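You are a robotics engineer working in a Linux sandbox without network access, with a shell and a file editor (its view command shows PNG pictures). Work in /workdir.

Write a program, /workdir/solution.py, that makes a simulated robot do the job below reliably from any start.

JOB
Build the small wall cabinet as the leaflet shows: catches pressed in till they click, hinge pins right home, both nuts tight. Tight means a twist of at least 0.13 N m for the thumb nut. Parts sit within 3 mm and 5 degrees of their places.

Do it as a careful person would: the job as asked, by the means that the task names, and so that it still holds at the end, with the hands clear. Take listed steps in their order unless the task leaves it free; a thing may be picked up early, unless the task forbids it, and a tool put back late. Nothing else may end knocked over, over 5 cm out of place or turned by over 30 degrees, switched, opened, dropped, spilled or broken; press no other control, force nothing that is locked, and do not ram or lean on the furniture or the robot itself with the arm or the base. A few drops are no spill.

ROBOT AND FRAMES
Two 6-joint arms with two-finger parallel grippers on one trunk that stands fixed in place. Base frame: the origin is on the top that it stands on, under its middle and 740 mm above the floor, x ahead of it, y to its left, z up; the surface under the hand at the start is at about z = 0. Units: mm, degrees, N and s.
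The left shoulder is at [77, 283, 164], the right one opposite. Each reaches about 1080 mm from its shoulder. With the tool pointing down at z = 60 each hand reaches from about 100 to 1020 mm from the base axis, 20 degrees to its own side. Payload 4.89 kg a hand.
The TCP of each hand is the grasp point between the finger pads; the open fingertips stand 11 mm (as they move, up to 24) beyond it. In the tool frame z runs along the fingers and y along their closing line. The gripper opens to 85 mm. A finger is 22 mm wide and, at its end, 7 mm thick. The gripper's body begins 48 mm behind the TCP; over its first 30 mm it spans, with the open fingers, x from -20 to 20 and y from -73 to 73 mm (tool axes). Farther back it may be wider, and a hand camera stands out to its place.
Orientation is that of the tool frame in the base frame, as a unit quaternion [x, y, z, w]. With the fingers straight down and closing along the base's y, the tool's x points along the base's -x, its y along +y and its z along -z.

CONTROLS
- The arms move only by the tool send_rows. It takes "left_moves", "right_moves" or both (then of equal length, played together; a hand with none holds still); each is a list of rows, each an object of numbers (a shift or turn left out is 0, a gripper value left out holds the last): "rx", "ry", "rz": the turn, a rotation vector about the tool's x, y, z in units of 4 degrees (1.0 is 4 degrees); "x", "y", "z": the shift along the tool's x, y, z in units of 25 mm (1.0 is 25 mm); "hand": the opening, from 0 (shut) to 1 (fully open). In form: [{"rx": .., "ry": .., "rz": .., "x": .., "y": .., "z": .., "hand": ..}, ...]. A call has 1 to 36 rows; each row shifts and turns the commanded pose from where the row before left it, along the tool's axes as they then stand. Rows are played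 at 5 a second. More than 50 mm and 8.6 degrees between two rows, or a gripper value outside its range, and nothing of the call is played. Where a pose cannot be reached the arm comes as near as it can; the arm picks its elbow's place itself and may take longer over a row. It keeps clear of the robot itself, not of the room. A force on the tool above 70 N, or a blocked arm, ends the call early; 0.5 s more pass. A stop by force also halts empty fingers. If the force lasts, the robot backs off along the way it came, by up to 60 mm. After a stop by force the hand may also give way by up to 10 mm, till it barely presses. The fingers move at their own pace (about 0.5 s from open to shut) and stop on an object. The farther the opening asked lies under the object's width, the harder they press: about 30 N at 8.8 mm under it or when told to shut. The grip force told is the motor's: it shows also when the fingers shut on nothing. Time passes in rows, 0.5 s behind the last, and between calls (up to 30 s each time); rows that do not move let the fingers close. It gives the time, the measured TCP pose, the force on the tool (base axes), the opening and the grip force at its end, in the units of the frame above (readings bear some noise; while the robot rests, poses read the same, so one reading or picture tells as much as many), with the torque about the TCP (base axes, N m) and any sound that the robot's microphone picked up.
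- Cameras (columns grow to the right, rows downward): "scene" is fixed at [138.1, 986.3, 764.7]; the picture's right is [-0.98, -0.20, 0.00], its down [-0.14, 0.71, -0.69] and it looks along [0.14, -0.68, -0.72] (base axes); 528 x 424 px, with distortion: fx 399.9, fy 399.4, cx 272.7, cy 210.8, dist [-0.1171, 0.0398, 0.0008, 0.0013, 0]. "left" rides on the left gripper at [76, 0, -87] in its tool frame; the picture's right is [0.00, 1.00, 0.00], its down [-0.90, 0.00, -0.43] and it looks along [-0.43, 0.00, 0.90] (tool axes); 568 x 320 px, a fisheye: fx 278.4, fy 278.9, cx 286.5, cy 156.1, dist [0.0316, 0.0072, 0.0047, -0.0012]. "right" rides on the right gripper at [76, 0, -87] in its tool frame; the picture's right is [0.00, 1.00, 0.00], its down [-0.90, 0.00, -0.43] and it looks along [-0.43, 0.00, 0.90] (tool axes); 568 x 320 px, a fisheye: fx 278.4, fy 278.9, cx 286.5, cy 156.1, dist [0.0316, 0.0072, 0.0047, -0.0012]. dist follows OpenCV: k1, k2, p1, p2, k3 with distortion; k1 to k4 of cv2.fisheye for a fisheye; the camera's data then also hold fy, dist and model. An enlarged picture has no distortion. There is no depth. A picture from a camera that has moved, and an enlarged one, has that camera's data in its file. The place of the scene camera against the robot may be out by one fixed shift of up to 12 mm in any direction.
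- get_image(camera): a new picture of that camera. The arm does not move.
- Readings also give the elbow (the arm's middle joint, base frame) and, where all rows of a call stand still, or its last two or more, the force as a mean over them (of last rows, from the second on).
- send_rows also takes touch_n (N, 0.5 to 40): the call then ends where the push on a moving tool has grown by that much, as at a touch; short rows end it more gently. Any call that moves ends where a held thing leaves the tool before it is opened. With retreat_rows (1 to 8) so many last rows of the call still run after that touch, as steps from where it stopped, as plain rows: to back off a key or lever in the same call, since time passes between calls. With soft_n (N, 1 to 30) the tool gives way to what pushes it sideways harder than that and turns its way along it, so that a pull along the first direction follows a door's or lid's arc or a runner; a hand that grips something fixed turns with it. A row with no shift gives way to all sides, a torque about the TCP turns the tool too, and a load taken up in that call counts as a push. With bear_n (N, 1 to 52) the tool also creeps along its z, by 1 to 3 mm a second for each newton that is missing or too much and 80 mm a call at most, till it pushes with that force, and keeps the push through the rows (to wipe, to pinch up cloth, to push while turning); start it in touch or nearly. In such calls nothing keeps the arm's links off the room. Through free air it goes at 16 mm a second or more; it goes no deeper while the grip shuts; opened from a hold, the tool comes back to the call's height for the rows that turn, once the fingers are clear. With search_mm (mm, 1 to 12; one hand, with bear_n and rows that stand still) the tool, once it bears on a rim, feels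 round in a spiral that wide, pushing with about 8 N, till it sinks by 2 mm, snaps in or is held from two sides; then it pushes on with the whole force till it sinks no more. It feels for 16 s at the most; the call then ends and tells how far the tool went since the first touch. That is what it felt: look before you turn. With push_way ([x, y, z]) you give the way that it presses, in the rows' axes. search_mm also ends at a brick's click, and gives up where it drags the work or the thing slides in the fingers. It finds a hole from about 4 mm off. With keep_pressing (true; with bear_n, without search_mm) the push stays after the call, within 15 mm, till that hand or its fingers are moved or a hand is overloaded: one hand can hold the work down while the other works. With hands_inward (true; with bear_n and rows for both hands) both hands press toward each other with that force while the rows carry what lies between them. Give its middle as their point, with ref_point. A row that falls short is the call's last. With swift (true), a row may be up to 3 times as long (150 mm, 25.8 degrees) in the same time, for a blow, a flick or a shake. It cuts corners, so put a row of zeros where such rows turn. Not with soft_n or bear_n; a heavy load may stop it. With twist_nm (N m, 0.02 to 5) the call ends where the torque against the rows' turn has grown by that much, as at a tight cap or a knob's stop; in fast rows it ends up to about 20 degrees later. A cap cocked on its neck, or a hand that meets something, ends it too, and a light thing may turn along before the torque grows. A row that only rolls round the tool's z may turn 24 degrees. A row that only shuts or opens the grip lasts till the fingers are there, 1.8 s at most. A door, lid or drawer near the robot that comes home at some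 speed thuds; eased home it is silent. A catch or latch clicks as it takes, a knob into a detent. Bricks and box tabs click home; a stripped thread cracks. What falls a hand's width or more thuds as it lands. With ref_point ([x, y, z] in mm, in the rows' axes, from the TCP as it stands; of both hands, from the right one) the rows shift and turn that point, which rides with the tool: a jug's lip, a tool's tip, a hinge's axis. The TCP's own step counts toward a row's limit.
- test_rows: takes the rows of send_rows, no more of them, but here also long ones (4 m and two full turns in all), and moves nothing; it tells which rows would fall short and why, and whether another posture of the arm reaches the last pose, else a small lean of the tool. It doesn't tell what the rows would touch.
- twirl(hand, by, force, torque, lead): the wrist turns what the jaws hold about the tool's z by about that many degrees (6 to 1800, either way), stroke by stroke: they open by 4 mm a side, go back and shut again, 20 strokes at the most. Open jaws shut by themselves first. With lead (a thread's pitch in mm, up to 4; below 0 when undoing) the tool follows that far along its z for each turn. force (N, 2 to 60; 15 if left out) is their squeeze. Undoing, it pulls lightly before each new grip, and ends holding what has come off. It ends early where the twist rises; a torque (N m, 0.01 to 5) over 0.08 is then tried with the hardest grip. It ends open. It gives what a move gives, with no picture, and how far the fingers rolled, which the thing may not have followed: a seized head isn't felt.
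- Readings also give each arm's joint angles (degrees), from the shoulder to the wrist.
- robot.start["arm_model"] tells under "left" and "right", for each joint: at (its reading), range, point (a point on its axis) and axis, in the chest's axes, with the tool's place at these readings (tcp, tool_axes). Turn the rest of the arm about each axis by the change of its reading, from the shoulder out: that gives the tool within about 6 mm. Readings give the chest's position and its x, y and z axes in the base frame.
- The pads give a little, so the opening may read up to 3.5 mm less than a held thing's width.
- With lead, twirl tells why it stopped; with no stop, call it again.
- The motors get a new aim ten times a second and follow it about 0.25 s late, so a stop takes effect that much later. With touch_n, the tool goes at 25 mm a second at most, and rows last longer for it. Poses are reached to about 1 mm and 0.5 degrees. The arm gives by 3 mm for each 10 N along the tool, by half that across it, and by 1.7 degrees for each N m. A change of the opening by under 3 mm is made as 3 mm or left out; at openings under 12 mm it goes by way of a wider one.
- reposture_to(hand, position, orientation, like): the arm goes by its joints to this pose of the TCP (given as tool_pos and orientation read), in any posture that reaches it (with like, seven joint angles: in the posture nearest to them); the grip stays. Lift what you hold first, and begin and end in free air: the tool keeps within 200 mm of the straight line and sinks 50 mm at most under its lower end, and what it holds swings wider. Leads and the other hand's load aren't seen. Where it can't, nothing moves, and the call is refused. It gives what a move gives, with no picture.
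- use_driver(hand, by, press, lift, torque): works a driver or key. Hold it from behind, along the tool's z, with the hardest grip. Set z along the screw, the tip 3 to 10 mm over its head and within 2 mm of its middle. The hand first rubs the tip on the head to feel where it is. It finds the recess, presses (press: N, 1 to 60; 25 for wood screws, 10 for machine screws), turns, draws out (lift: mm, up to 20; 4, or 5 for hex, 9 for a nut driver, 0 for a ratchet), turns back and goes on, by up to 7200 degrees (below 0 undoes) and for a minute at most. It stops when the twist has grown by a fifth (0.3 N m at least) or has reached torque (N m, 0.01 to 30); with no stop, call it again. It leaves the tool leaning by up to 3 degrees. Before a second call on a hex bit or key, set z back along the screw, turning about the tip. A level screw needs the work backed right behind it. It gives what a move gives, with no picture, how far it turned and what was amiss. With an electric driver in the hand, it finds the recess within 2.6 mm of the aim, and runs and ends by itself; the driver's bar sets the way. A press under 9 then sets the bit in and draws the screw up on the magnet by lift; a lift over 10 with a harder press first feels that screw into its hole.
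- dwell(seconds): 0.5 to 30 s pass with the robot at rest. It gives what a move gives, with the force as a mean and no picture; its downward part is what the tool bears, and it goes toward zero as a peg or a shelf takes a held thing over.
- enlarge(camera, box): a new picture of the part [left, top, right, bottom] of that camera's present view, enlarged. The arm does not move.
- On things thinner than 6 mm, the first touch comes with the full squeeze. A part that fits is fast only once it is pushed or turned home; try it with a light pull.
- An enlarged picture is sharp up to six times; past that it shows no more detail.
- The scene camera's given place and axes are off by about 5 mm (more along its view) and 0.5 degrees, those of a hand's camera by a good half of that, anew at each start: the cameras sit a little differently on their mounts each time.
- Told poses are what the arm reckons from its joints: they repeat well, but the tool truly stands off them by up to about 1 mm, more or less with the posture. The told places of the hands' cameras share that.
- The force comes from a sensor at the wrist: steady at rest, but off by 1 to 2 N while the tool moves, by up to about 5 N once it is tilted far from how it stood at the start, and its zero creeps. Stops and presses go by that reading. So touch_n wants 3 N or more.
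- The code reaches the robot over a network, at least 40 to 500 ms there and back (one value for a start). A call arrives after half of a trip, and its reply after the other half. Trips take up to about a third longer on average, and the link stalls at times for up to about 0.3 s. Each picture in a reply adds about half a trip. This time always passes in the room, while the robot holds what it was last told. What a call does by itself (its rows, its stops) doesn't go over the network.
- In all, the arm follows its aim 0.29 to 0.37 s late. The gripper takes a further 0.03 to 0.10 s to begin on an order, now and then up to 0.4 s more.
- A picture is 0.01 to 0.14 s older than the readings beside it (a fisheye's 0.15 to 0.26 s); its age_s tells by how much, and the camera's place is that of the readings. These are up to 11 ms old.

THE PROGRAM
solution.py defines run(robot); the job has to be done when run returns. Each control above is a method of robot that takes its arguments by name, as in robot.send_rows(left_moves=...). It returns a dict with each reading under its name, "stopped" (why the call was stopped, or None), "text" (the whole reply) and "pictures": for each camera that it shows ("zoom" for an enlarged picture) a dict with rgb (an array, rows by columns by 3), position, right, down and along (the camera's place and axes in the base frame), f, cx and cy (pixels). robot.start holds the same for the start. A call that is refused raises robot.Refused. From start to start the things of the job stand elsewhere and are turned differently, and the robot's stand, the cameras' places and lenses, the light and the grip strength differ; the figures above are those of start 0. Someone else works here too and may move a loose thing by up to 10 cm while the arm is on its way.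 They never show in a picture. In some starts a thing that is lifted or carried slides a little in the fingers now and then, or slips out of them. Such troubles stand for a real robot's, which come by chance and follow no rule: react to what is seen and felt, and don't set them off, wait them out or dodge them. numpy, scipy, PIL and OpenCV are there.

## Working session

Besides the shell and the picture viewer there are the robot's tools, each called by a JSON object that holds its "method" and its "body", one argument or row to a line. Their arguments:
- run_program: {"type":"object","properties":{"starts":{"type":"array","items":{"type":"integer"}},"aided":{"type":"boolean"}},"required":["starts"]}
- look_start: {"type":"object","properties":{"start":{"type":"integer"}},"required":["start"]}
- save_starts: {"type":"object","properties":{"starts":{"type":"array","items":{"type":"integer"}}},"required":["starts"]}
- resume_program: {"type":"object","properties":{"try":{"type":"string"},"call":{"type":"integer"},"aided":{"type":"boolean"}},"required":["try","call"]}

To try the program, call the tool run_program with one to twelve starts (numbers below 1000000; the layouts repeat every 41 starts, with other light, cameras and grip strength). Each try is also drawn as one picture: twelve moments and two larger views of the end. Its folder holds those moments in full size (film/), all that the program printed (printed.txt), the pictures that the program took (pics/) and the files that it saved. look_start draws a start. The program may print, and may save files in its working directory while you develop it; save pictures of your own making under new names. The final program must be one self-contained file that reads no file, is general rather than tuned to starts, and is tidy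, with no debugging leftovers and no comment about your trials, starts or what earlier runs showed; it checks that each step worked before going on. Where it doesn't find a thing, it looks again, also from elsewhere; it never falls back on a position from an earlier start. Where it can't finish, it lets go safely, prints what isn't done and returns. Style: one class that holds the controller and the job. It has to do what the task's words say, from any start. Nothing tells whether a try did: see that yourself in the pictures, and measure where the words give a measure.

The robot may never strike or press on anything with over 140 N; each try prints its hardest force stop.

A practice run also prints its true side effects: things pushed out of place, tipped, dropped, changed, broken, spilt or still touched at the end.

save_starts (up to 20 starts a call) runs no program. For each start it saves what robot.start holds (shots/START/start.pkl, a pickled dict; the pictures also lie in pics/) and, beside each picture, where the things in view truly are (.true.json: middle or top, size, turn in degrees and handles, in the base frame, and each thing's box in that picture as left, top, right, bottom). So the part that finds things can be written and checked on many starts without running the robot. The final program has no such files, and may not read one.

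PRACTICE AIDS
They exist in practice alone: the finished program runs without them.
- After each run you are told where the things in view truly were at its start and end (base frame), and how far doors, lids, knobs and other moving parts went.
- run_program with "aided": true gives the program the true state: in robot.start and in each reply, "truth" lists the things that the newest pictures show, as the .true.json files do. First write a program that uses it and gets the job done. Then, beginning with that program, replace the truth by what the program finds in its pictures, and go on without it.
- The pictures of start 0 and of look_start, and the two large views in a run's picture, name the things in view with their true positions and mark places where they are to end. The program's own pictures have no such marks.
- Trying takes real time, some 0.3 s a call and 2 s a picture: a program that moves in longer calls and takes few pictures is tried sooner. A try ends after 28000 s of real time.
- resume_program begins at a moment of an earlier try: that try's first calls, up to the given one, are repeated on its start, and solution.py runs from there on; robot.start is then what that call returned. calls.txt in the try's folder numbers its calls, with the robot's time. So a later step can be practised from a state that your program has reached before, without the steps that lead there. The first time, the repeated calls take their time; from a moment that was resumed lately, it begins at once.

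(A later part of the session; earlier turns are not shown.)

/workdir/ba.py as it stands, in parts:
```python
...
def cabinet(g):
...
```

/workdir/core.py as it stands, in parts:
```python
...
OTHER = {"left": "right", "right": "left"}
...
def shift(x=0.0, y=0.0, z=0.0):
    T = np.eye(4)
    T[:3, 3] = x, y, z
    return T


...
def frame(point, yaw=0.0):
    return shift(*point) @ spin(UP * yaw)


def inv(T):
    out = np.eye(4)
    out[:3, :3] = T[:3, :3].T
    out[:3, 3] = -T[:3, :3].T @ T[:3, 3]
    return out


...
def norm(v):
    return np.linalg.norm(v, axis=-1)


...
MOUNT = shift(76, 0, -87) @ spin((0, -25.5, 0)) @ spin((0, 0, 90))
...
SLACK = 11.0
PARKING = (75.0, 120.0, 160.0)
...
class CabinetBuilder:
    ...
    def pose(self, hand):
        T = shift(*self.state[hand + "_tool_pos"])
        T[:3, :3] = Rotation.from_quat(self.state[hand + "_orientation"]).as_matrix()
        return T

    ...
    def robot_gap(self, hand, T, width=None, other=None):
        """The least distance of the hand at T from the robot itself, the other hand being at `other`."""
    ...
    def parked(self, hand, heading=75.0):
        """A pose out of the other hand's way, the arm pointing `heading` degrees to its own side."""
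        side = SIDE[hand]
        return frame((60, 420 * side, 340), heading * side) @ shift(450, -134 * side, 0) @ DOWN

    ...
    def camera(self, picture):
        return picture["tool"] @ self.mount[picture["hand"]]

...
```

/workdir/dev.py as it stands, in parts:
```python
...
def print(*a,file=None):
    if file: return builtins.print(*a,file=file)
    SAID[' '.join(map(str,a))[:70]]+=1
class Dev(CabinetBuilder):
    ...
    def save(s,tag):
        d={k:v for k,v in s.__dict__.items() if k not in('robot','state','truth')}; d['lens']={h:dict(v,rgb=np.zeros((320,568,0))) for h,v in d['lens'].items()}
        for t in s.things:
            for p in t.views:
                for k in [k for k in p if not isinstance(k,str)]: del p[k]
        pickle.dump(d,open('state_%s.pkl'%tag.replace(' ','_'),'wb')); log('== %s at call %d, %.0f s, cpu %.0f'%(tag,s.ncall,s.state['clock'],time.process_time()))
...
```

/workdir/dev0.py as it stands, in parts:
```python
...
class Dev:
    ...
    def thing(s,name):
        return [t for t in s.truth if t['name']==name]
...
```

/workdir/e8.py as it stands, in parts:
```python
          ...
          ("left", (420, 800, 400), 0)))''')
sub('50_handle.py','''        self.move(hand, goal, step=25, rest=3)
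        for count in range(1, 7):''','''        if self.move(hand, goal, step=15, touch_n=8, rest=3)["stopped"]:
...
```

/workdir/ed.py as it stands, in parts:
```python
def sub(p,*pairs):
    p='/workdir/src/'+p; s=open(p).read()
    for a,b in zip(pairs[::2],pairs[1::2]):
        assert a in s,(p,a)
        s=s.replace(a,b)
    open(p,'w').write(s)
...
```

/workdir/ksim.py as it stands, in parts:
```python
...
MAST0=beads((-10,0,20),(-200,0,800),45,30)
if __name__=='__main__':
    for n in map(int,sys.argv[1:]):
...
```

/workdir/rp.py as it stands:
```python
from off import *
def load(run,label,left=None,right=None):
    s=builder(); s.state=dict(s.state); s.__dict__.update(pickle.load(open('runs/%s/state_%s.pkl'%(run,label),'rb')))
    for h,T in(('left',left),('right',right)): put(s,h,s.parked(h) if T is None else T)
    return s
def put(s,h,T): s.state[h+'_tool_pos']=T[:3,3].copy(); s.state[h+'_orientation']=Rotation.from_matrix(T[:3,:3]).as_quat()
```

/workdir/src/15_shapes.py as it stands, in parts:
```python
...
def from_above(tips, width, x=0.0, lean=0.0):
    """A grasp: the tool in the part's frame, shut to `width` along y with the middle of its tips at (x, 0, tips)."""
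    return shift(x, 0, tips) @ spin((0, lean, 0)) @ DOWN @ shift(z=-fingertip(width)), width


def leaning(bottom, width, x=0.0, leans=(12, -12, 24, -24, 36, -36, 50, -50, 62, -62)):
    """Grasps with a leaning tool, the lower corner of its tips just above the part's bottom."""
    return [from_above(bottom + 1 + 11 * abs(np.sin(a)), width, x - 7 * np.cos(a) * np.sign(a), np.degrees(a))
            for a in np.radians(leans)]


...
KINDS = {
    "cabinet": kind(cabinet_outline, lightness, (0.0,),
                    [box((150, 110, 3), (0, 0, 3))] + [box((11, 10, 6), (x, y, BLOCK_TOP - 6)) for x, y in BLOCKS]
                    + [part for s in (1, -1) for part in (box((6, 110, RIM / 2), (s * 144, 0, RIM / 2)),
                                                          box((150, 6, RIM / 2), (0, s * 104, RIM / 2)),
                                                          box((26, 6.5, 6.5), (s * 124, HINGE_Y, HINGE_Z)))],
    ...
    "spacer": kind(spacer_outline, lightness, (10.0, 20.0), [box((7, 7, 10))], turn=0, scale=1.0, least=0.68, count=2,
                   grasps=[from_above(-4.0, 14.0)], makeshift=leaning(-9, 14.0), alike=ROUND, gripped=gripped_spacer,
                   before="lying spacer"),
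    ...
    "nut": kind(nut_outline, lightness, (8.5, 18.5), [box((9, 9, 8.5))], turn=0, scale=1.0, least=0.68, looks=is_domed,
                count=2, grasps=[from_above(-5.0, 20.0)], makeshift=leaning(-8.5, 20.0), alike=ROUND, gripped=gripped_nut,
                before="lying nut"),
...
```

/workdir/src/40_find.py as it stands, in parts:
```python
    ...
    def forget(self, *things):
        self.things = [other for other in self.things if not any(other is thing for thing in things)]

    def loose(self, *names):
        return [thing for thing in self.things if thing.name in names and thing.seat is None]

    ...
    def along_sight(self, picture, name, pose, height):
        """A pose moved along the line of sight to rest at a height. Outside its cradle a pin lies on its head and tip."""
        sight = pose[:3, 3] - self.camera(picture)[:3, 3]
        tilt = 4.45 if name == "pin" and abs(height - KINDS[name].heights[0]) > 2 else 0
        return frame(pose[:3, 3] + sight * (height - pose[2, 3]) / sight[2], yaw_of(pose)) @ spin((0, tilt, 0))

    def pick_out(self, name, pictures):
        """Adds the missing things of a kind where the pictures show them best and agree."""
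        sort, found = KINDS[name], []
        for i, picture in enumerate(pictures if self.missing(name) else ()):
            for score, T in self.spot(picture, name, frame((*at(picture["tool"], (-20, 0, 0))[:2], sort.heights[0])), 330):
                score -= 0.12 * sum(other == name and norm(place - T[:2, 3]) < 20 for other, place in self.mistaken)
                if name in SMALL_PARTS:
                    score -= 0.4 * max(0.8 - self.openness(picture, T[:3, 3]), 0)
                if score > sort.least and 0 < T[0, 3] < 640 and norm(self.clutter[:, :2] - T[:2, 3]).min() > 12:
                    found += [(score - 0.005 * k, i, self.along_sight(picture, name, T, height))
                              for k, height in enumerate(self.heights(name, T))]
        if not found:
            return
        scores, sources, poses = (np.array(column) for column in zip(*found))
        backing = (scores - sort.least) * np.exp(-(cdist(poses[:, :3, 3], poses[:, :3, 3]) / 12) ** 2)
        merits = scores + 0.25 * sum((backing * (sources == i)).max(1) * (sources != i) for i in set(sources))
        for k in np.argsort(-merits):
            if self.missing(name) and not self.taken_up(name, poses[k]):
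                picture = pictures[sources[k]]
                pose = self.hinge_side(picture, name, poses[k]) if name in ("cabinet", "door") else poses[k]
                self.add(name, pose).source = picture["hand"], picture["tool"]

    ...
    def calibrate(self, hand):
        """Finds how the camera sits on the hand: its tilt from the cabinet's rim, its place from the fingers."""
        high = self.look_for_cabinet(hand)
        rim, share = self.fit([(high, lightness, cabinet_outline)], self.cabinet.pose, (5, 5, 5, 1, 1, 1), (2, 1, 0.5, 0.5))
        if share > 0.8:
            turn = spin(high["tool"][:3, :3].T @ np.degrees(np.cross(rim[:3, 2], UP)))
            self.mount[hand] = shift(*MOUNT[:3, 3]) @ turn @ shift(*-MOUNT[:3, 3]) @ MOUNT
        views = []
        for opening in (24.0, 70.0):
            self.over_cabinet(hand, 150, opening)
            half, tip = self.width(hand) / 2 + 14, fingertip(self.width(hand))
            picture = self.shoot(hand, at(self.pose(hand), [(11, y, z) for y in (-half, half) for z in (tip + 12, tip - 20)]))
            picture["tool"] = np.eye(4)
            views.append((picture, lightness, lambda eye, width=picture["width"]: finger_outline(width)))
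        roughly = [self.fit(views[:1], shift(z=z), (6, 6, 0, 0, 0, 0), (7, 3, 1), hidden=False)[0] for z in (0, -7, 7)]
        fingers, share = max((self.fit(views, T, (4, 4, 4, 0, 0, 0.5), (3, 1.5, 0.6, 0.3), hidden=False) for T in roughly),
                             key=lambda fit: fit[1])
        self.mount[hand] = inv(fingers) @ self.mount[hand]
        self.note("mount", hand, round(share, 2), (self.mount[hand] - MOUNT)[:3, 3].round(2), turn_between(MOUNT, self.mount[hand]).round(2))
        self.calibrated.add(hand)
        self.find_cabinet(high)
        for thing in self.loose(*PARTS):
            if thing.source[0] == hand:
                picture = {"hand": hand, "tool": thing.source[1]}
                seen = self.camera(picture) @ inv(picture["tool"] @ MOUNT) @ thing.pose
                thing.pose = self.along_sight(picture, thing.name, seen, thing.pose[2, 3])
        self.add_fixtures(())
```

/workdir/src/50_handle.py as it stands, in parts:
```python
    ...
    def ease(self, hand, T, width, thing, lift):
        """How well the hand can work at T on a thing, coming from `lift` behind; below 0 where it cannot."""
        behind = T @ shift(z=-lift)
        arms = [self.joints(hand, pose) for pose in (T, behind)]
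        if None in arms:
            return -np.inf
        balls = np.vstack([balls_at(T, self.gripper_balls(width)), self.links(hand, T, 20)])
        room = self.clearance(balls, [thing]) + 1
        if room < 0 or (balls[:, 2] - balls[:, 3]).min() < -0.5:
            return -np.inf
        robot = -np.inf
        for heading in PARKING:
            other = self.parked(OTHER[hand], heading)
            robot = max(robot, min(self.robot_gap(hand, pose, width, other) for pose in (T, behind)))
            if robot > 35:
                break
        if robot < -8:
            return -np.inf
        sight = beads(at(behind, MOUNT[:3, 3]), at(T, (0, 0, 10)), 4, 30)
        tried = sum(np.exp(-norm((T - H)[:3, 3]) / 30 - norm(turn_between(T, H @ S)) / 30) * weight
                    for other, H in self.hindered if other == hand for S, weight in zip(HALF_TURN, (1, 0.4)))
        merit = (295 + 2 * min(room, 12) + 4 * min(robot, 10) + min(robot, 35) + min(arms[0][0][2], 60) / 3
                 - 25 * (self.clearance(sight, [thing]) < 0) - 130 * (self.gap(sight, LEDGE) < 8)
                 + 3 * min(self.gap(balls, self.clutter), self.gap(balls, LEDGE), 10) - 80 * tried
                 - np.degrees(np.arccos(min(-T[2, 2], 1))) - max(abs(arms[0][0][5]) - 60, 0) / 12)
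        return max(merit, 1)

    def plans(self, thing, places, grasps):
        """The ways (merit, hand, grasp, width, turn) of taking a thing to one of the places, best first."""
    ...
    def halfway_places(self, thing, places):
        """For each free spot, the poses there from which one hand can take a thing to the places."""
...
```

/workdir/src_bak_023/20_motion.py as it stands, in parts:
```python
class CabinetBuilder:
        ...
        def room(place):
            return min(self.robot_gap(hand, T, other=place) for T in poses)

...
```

```bash
cd /workdir && cat > e.py <<'E'
from ed import *
sub('40_find.py','''.source = picture["hand"], picture["tool"]''','''.source = picture''',
'''            if thing.source[0] == hand:
                picture = {"hand": hand, "tool": thing.source[1]}
                seen = self.camera(picture) @ inv(picture["tool"] @ MOUNT) @ thing.pose
                thing.pose = self.along_sight(picture, thing.name, seen, thing.pose[2, 3])
''','''            if thing.source["hand"] == hand:
                seen = self.camera(thing.source) @ inv(thing.source["tool"] @ MOUNT) @ thing.pose
                thing.pose = self.along_sight(thing.source, thing.name, seen, thing.pose[2, 3])
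''')
sub('50_handle.py','''            robot = max(robot, min(self.robot_gap(hand, pose, width, other) for pose in (T, behind)))
            if robot > 35:
                break
''','''            least = min(self.robot_gap(hand, pose, width, other) for pose in (T, behind))
            if -8 < least < 20:
                least = min(least, self.robot_gap(hand, T @ shift(z=-0.25 * lift), width, other))
            robot = max(robot, least)
            if robot > 35:
                break
''')
sub('15_shapes.py','''def leaning(bottom, width, x=0.0, leans=(12, -12, 24, -24, 36, -36, 50, -50, 62, -62)):
    """Grasps with a leaning tool, the lower corner of its tips just above the part's bottom."""
    return [from_above(bottom + 1 + 11 * abs(np.sin(a)), width, x - 7 * np.cos(a) * np.sign(a), np.degrees(a))
            for a in np.radians(leans)]
''','''def leaning(bottom, width, x=0.0, leans=(12, -12, 24, -24, 36, -36, 50, -50, 62, -62), beyond=7.0):
    """Grasps with a leaning tool, the lower corner of its tips just above the part's bottom."""
    return [from_above(bottom + 1 + 11 * abs(np.sin(a)), width, x - beyond * np.cos(a) * np.sign(a), np.degrees(a))
            for a in np.radians(leans)]


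def sidelong(bottom, width):
    """Leaning grasps for a standing part; the last ones barely reach over it, for where there is little room."""
    return leaning(bottom, width) + leaning(bottom, width, leans=(24, -24, 36, -36, 50, -50), beyond=-1.0)
''','''makeshift=leaning(-9, 14.0), alike''','''makeshift=sidelong(-9, 14.0), alike''','''makeshift=leaning(-8.5, 20.0), alike''','''makeshift=sidelong(-8.5, 20.0), alike''')
E
PYTHONPATH=. python3 e.py; python3 - <<'E'
s=open('/workdir/dev.py').read()
s=s.replace("        for t in s.things:\n            for p in t.views:","        for t in s.things:\n            if len(s.calibrated)==2: t.source=None\n            for p in t.views:")
open('/workdir/dev.py','w').write(s)
s=open('/workdir/ksim.py').read()
print(s[s.index("if __name__"):])
E
./build.sh; cat > t.py <<'E'
from rp import *
s=load('036_start356','near_base')
nuts=sorted(s.loose('nut'),key=lambda t:norm(t.pose[:2,3]-(60,420))); s.forget(nuts[1]); nut=nuts[0]
sort=KINDS['nut']
places=[s.cabinet.pose@frame((48,90,140),y) for y in range(0,360,45)]
spots=s.halfway_places(nut,places); rests=[p for poses in islice(spots,2) for p in poses]
for xy in ((157.5,385.4),(153,387),(148,388),(144,390)):
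  nut.pose[:2,3]=xy
  P=s.plans(nut,rests,sort.grasps+list(sort.makeshift)); print(xy,round(norm(np.array(xy)-(60,420))),len(P))
  for m,h,g,w,S in P[:5]:
    T=nut.pose@S@g
    gap=max(min(s.robot_gap(h,T@shift(z=-z),w+SLACK,s.parked(OTHER[h],a)) for z in (0,10,20,30,45,100)) for a in PARKING)
    print('  ',round(m),h,'z',T[:3,2].round(2),'x',T[:3,0].round(2),g[:3,3].round(),'gap %.0f'%gap)
E
time python3 t.py
```

```text
if __name__=='__main__':
    for n in map(int,sys.argv[1:]):
        s=K(n); t0=time.time()
        with contextlib.redirect_stdout(io.StringIO()) as f: s.run()
        import itertools
        print(n,'OK' if 'built' in f.getvalue() else 'FAIL','%.0fs t%d/%d r%d'%(time.time()-t0,s.bad,s.tests,s.rows),*[k for k,_ in itertools.groupby(s.out,lambda x:x if x[0] in '!S' else object()) for k in [next(_)]],flush=True)

(157.5, 385.4) 103 57
   780 right z [-0.39  0.11 -0.91] x [ 0.88 -0.24 -0.41] [-11.   0.  19.] gap 6
   771 right z [-0.57  0.15 -0.81] x [-0.78  0.21  0.59] [15.  0. 18.] gap 9
   771 right z [-0.35  0.2  -0.91] x [ 0.79 -0.46 -0.41] [-11.   0.  19.] gap 4
   762 left z [-0.51  0.29 -0.81] x [-0.7   0.4   0.59] [15.  0. 18.] gap 7
   759 right z [-0.51  0.29 -0.81] x [-0.7   0.4   0.59] [15.  0. 18.] gap 7
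(153, 387) 99 40
   758 right z [-0.39  0.11 -0.91] x [ 0.88 -0.24 -0.41] [-11.   0.  19.] gap 2
   749 right z [-0.35  0.2  -0.91] x [ 0.79 -0.46 -0.41] [-11.   0.  19.] gap -0
   749 right z [-0.57  0.15 -0.81] x [-0.78  0.21  0.59] [15.  0. 18.] gap 4
   742 right z [-0.57  0.15 -0.81] x [ 0.78 -0.21 -0.59] [-15.   0.  18.] gap 4
   740 left z [-0.51  0.29 -0.81] x [-0.7   0.4   0.59] [15.  0. 18.] gap 2
(148, 388) 94 25
   735 right z [-0.39  0.11 -0.91] x [ 0.88 -0.24 -0.41] [-11.   0.  19.] gap -3
   727 right z [-0.35  0.2  -0.91] x [ 0.79 -0.46 -0.41] [-11.   0.  19.] gap -5
   725 right z [-0.57  0.15 -0.81] x [-0.78  0.21  0.59] [15.  0. 18.] gap -0
   718 right z [-0.57  0.15 -0.81] x [ 0.78 -0.21 -0.59] [-15.   0.  18.] gap -0
   717 left z [-0.51  0.29 -0.81] x [-0.7   0.4   0.59] [15.  0. 18.] gap -2
(144, 390) 89 12
   715 right z [-0.39  0.11 -0.91] x [ 0.88 -0.24 -0.41] [-11.   0.  19.] gap -7
   705 right z [-0.57  0.15 -0.81] x [-0.78  0.21  0.59] [15.  0. 18.] gap -4
   698 right z [-0.57  0.15 -0.81] x [ 0.78 -0.21 -0.59] [-15.   0.  18.] gap -4
   697 left z [-0.51  0.29 -0.81] x [-0.7   0.4   0.59] [15.  0. 18.] gap -6
   694 left z [-0.57  0.15 -0.81] x [ 0.78 -0.21 -0.59] [-15.   0.  18.] gap -4
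real	0m31.279s
user	0m30.404s
sys	0m0.879s
```

```bash
cd /workdir && cat build.sh ed.py; python3 -m pyflakes --version; python3 -m pycodestyle --version; grep -n "self.note" src/*.py | grep "self.lower\|self.move\|self.send"; grep -v "self.note" solution.py | awk 'length>120{print NR": "length": "$0}' | cut -c1-190; python3 - <<'E'
import ast,re
s=open('/workdir/solution.py').read(); t=ast.parse(s)
names=[n.name for n in ast.walk(t) if isinstance(n,ast.FunctionDef)]+[x.id for n in t.body if isinstance(n,ast.Assign) for y in n.targets for x in ast.walk(y) if isinstance(x,ast.Name)]+[a.asname or a.name for n in t.body if isinstance(n,(ast.Import,ast.ImportFrom)) for a in n.names]
print([n for n in names if len(re.findall(r'\b%s\b'%n,s))<2])
E
```

```text
#!/bin/bash
cd /workdir
if [ -n "$1" ]; then cat src/[1-8]*.py dev.py $1 > solution.py; else cat src/*.py > solution.py; fi
cat src/[1-8]*.py > core.py
python3 -c "import ast;ast.parse(open('solution.py').read())"
def sub(p,*pairs):
    p='/workdir/src/'+p; s=open(p).read()
    for a,b in zip(pairs[::2],pairs[1::2]):
        assert a in s,(p,a)
        s=s.replace(a,b)
    open(p,'w').write(s)
def block(p,start,end,new):
    p='/workdir/src/'+p; s=open(p).read(); i=s.index(start); j=s.index(end,i+1) if end else len(s)
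    open(p,'w').write(s[:i]+new+s[j:])
src/60_job.py:53:            self.note("  pressed", round(self.lower(hand, goal, 14), 2))
src/60_job.py:86:            self.note("  pressed", round(self.lower(hand, goal, 14), 2))
src/60_job.py:245:        self.note("  short", round(self.lower(hand, goal, 3.5, step=2.5), 2), at(inv(goal), self.pose(hand)[:3, 3]).round(2))
255: 129:         edges = [line((x + s * 3.4, 3 * np.sign(eye[1]), depth[0]), (x + s * 3.4, 3 * np.sign(eye[1]), depth[1]), (s, 0, 0), 2.0)
271: 123:         sides = [(radius * (np.cos(a) * top + np.sin(a) * across), -np.sign(a) * across) for a in (-0.9, -0.55, 0.55, 0.9)]
290: 121:     return np.vstack([flanks(eye, 6, -32.8, -16.5, -1), flanks(eye, 2.5, -12, 29, -1), end_arc(eye, 5.4, -34.65, -1, -1),
297: 123:     return np.vstack([flanks(eye, 7, -2, 9, 1, 0.8), flanks(eye, 4, -9.3, -5, 1, 0.8), end_arc(eye, 3.3, -10.5, -1, 1, 16),
413: 133:             for grasp in turned([from_above(bottom + 1.2, width)] + leaning(bottom, width), [spin(UP * yaw) @ S for S in HALF_TURN])]
419: 124:     """What a kind of thing looks like, where it may lie, how big it is, how it is taken, and what lie it is turned from."""
431: 127:                 grasps=[from_above(height - deep, 6.0, x) for deep in (20, 9) for x in (0, 35, -35, 75, -75)], alike=HALF_TURN)
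443: 124:                  + [part for s in (1, -1) for part in (box((150, 20, 6), (0, s * 90, 6)), box((20, 70, 6), (s * 130, 0, 6)),
447: 122:                      [from_above(14.0, 6.0)], [frame((x, y, 0), np.degrees(np.arctan2(-x, y))) @ S for S in HALF_TURN])]),
454: 132:         box(half, (s * x, 0, 10 + half[2])) for x, half in ((55, (3, 3, 6)), (143, (3, 8, 7)), (189, (4, 9, 4))) for s in (1, -1)]),
463: 122:                  makeshift=[grasp for x in (0, 40, -40, 90, -90) for grasp in turned([from_above(-3.0, 8.0)], ROLLS, x)]),
468: 126:     "pin": kind(lying(pin_outline), goldness, (24.0, 4.8), [box((9.6, 6, 6), (-25.1, 0, 0)), box((25, 2.5, 2.5), (10, 0, 0))],
475: 122:                         least=0.5, looks=is_black, count=2, grasps=leaning(-7, 14.0, 3.5, (50,)), before="upturned catch",
479: 121:     "upturned catch": kind(upturned_catch_outline, greenness, (10.5,), [box((7, 7, 10.5))], turn=0, scale=1.0, least=0.5,
488: 126:     "lying spacer": kind(roller_outline(7, -10, 10), lightness, (7.0, 17.0), [box((10, 7, 7))], step=12.0, scale=1.0, count=2,
491: 123:                 count=2, grasps=[from_above(-5.0, 20.0)], makeshift=sidelong(-8.5, 20.0), alike=ROUND, gripped=gripped_nut,
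493: 122:     "lying nut": kind(roller_outline(9.8, -8.5, 7.5), lightness, (9.7, 19.7), [box((8.5, 9.7, 9.7))], turn=360, step=12.0,
496: 121:     "upturned nut": kind(upturned_nut_outline, lightness, (8.5, 18.5), [box((9, 9, 8.5))], turn=0, scale=1.0, least=0.68,
813: 124:                         yield [A] * (A[2, 3] > start[2, 3] + 1).item() + across + [goal] * (B[2, 3] > goal[2, 3] + 1).item()
817: 121:         return self.call("test_rows", **{hand + "_moves": self.rows_along([self.pose(hand), *poses], 2000, 170)})["text"]
820: 123:         """Takes the hand through free air to a pose from which it can go on to `then`. Gives what hinders, if anything."""
952: 123:                               lambda p: (eye + (p - eye) * (level - eye[2]) / (p[:, 2:] - eye[2]) - centre)[:, :2] / scale)
1096: 122:         return [(score, T) for score, T in self.scan(picture, sort.shade, sort.outline, pose, radius, turns, scale, count)
1097: 126:                 if score > sort.least and (not sort.looks or sort.looks(lambda points: self.colours(picture, at(T, points))))]
1107: 122:         """A pose moved along the line of sight to rest at a height. Outside its cradle a pin lies on its head and tip."""
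1116: 123:             for score, T in self.spot(picture, name, frame((*at(picture["tool"], (-20, 0, 0))[:2], sort.heights[0])), 330):
1136: 129:         outline = knuckle_outline(((98, 112), (136, 150)), HINGE_Z) if name == "cabinet" else knuckle_outline(((113, 135),), 0.5)
1166: 123:         self.bare_places = points[np.all([against_table(points + offset)[1] for offset in self.ring((0, 0, 0), 22, 8)], 0)]
1183: 121:             leaflets = [entry for picture in pictures for entry in self.spot(picture, "leaflet", behind, 140, (-2, 0, 2))
1185: 124:             leaflet = self.add("leaflet", max(leaflets, key=lambda entry: entry[0])[1] if leaflets else shift(-15) @ behind)
1314: 124:         rim, share = self.fit([(high, lightness, cabinet_outline)], self.cabinet.pose, (5, 5, 5, 1, 1, 1), (2, 1, 0.5, 0.5))
1322: 126:             picture = self.shoot(hand, at(self.pose(hand), [(11, y, z) for y in (-half, half) for z in (tip + 12, tip - 20)]))
1326: 123:         fingers, share = max((self.fit(views, T, (4, 4, 4, 0, 0, 0.5), (3, 1.5, 0.6, 0.3), hidden=False) for T in roughly),
1340: 126:         """A picture with the fitted door darkened but for what is greyer than its wood: steel shows there as on the table."""
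1367: 126:                 yield shift(*(a + b) / 2) @ spin(np.degrees(np.cross(pose[:3, 0], unit(b - a)))) @ shift(*-pose[:3, 3]) @ pose
1413: 121:                 near = [other for other in pictures if norm((other["tool"] - T)[:2, 3]) < 0.8 * other["tool"][2, 3] + 60]
1619: 121:         thing.in_hand = shift(error[0, 3], 0, error[2, 3]) @ spin((0, turn_between(np.eye(4), error)[1], 0)) @ inv(grasp)
1668: 125:         self.move(hand, *(shift(size * np.cos(0.63 * i), size * np.sin(0.63 * i)) @ start @ spin(UP * 0.2 * size * np.sin(i))
1697: 123:         self.put_down(hand, spots if spots and is_small(thing.name) else [thing.pose @ S for S in KINDS[thing.name].alike])
1715: 122:             for pose in [frame(spot + UP * min(sort.heights), yaw) for yaw in (range(0, 360, 30) if sort.turn else (0,))]:
1753: 127:         places = [frame(spot + height * UP, yaw) @ inv(LIE) for spot in self.free_spots(None)[:4] for yaw in range(0, 360, 45)]
1766: 124:             for grasp in [S @ grasp for grasp, _ in KINDS[board.name].grasps[:5] for S in HALF_TURN if giving[2, 2] < -0.2]:
1767: 126:                 room = min(self.robot_gap(giver, giving, other=pose @ grasp), self.robot_gap(taker, pose @ grasp, 45, giving))
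1931: 131:         for hand, T in sorted(((hand, T) for hand in HANDS for T in near), key=lambda way: -self.ease(*way, 30, self.cabinet, 60)):
1999: 124:                 picture = self.shoot(hand, at(self.cabinet.pose, [(x, y, RIM) for x in (-65, 65) for y in (-10, 10)]), True)
['block_outline', '__init__']
python3.13: No module named pyflakes
python3.13: No module named pycodestyle
```

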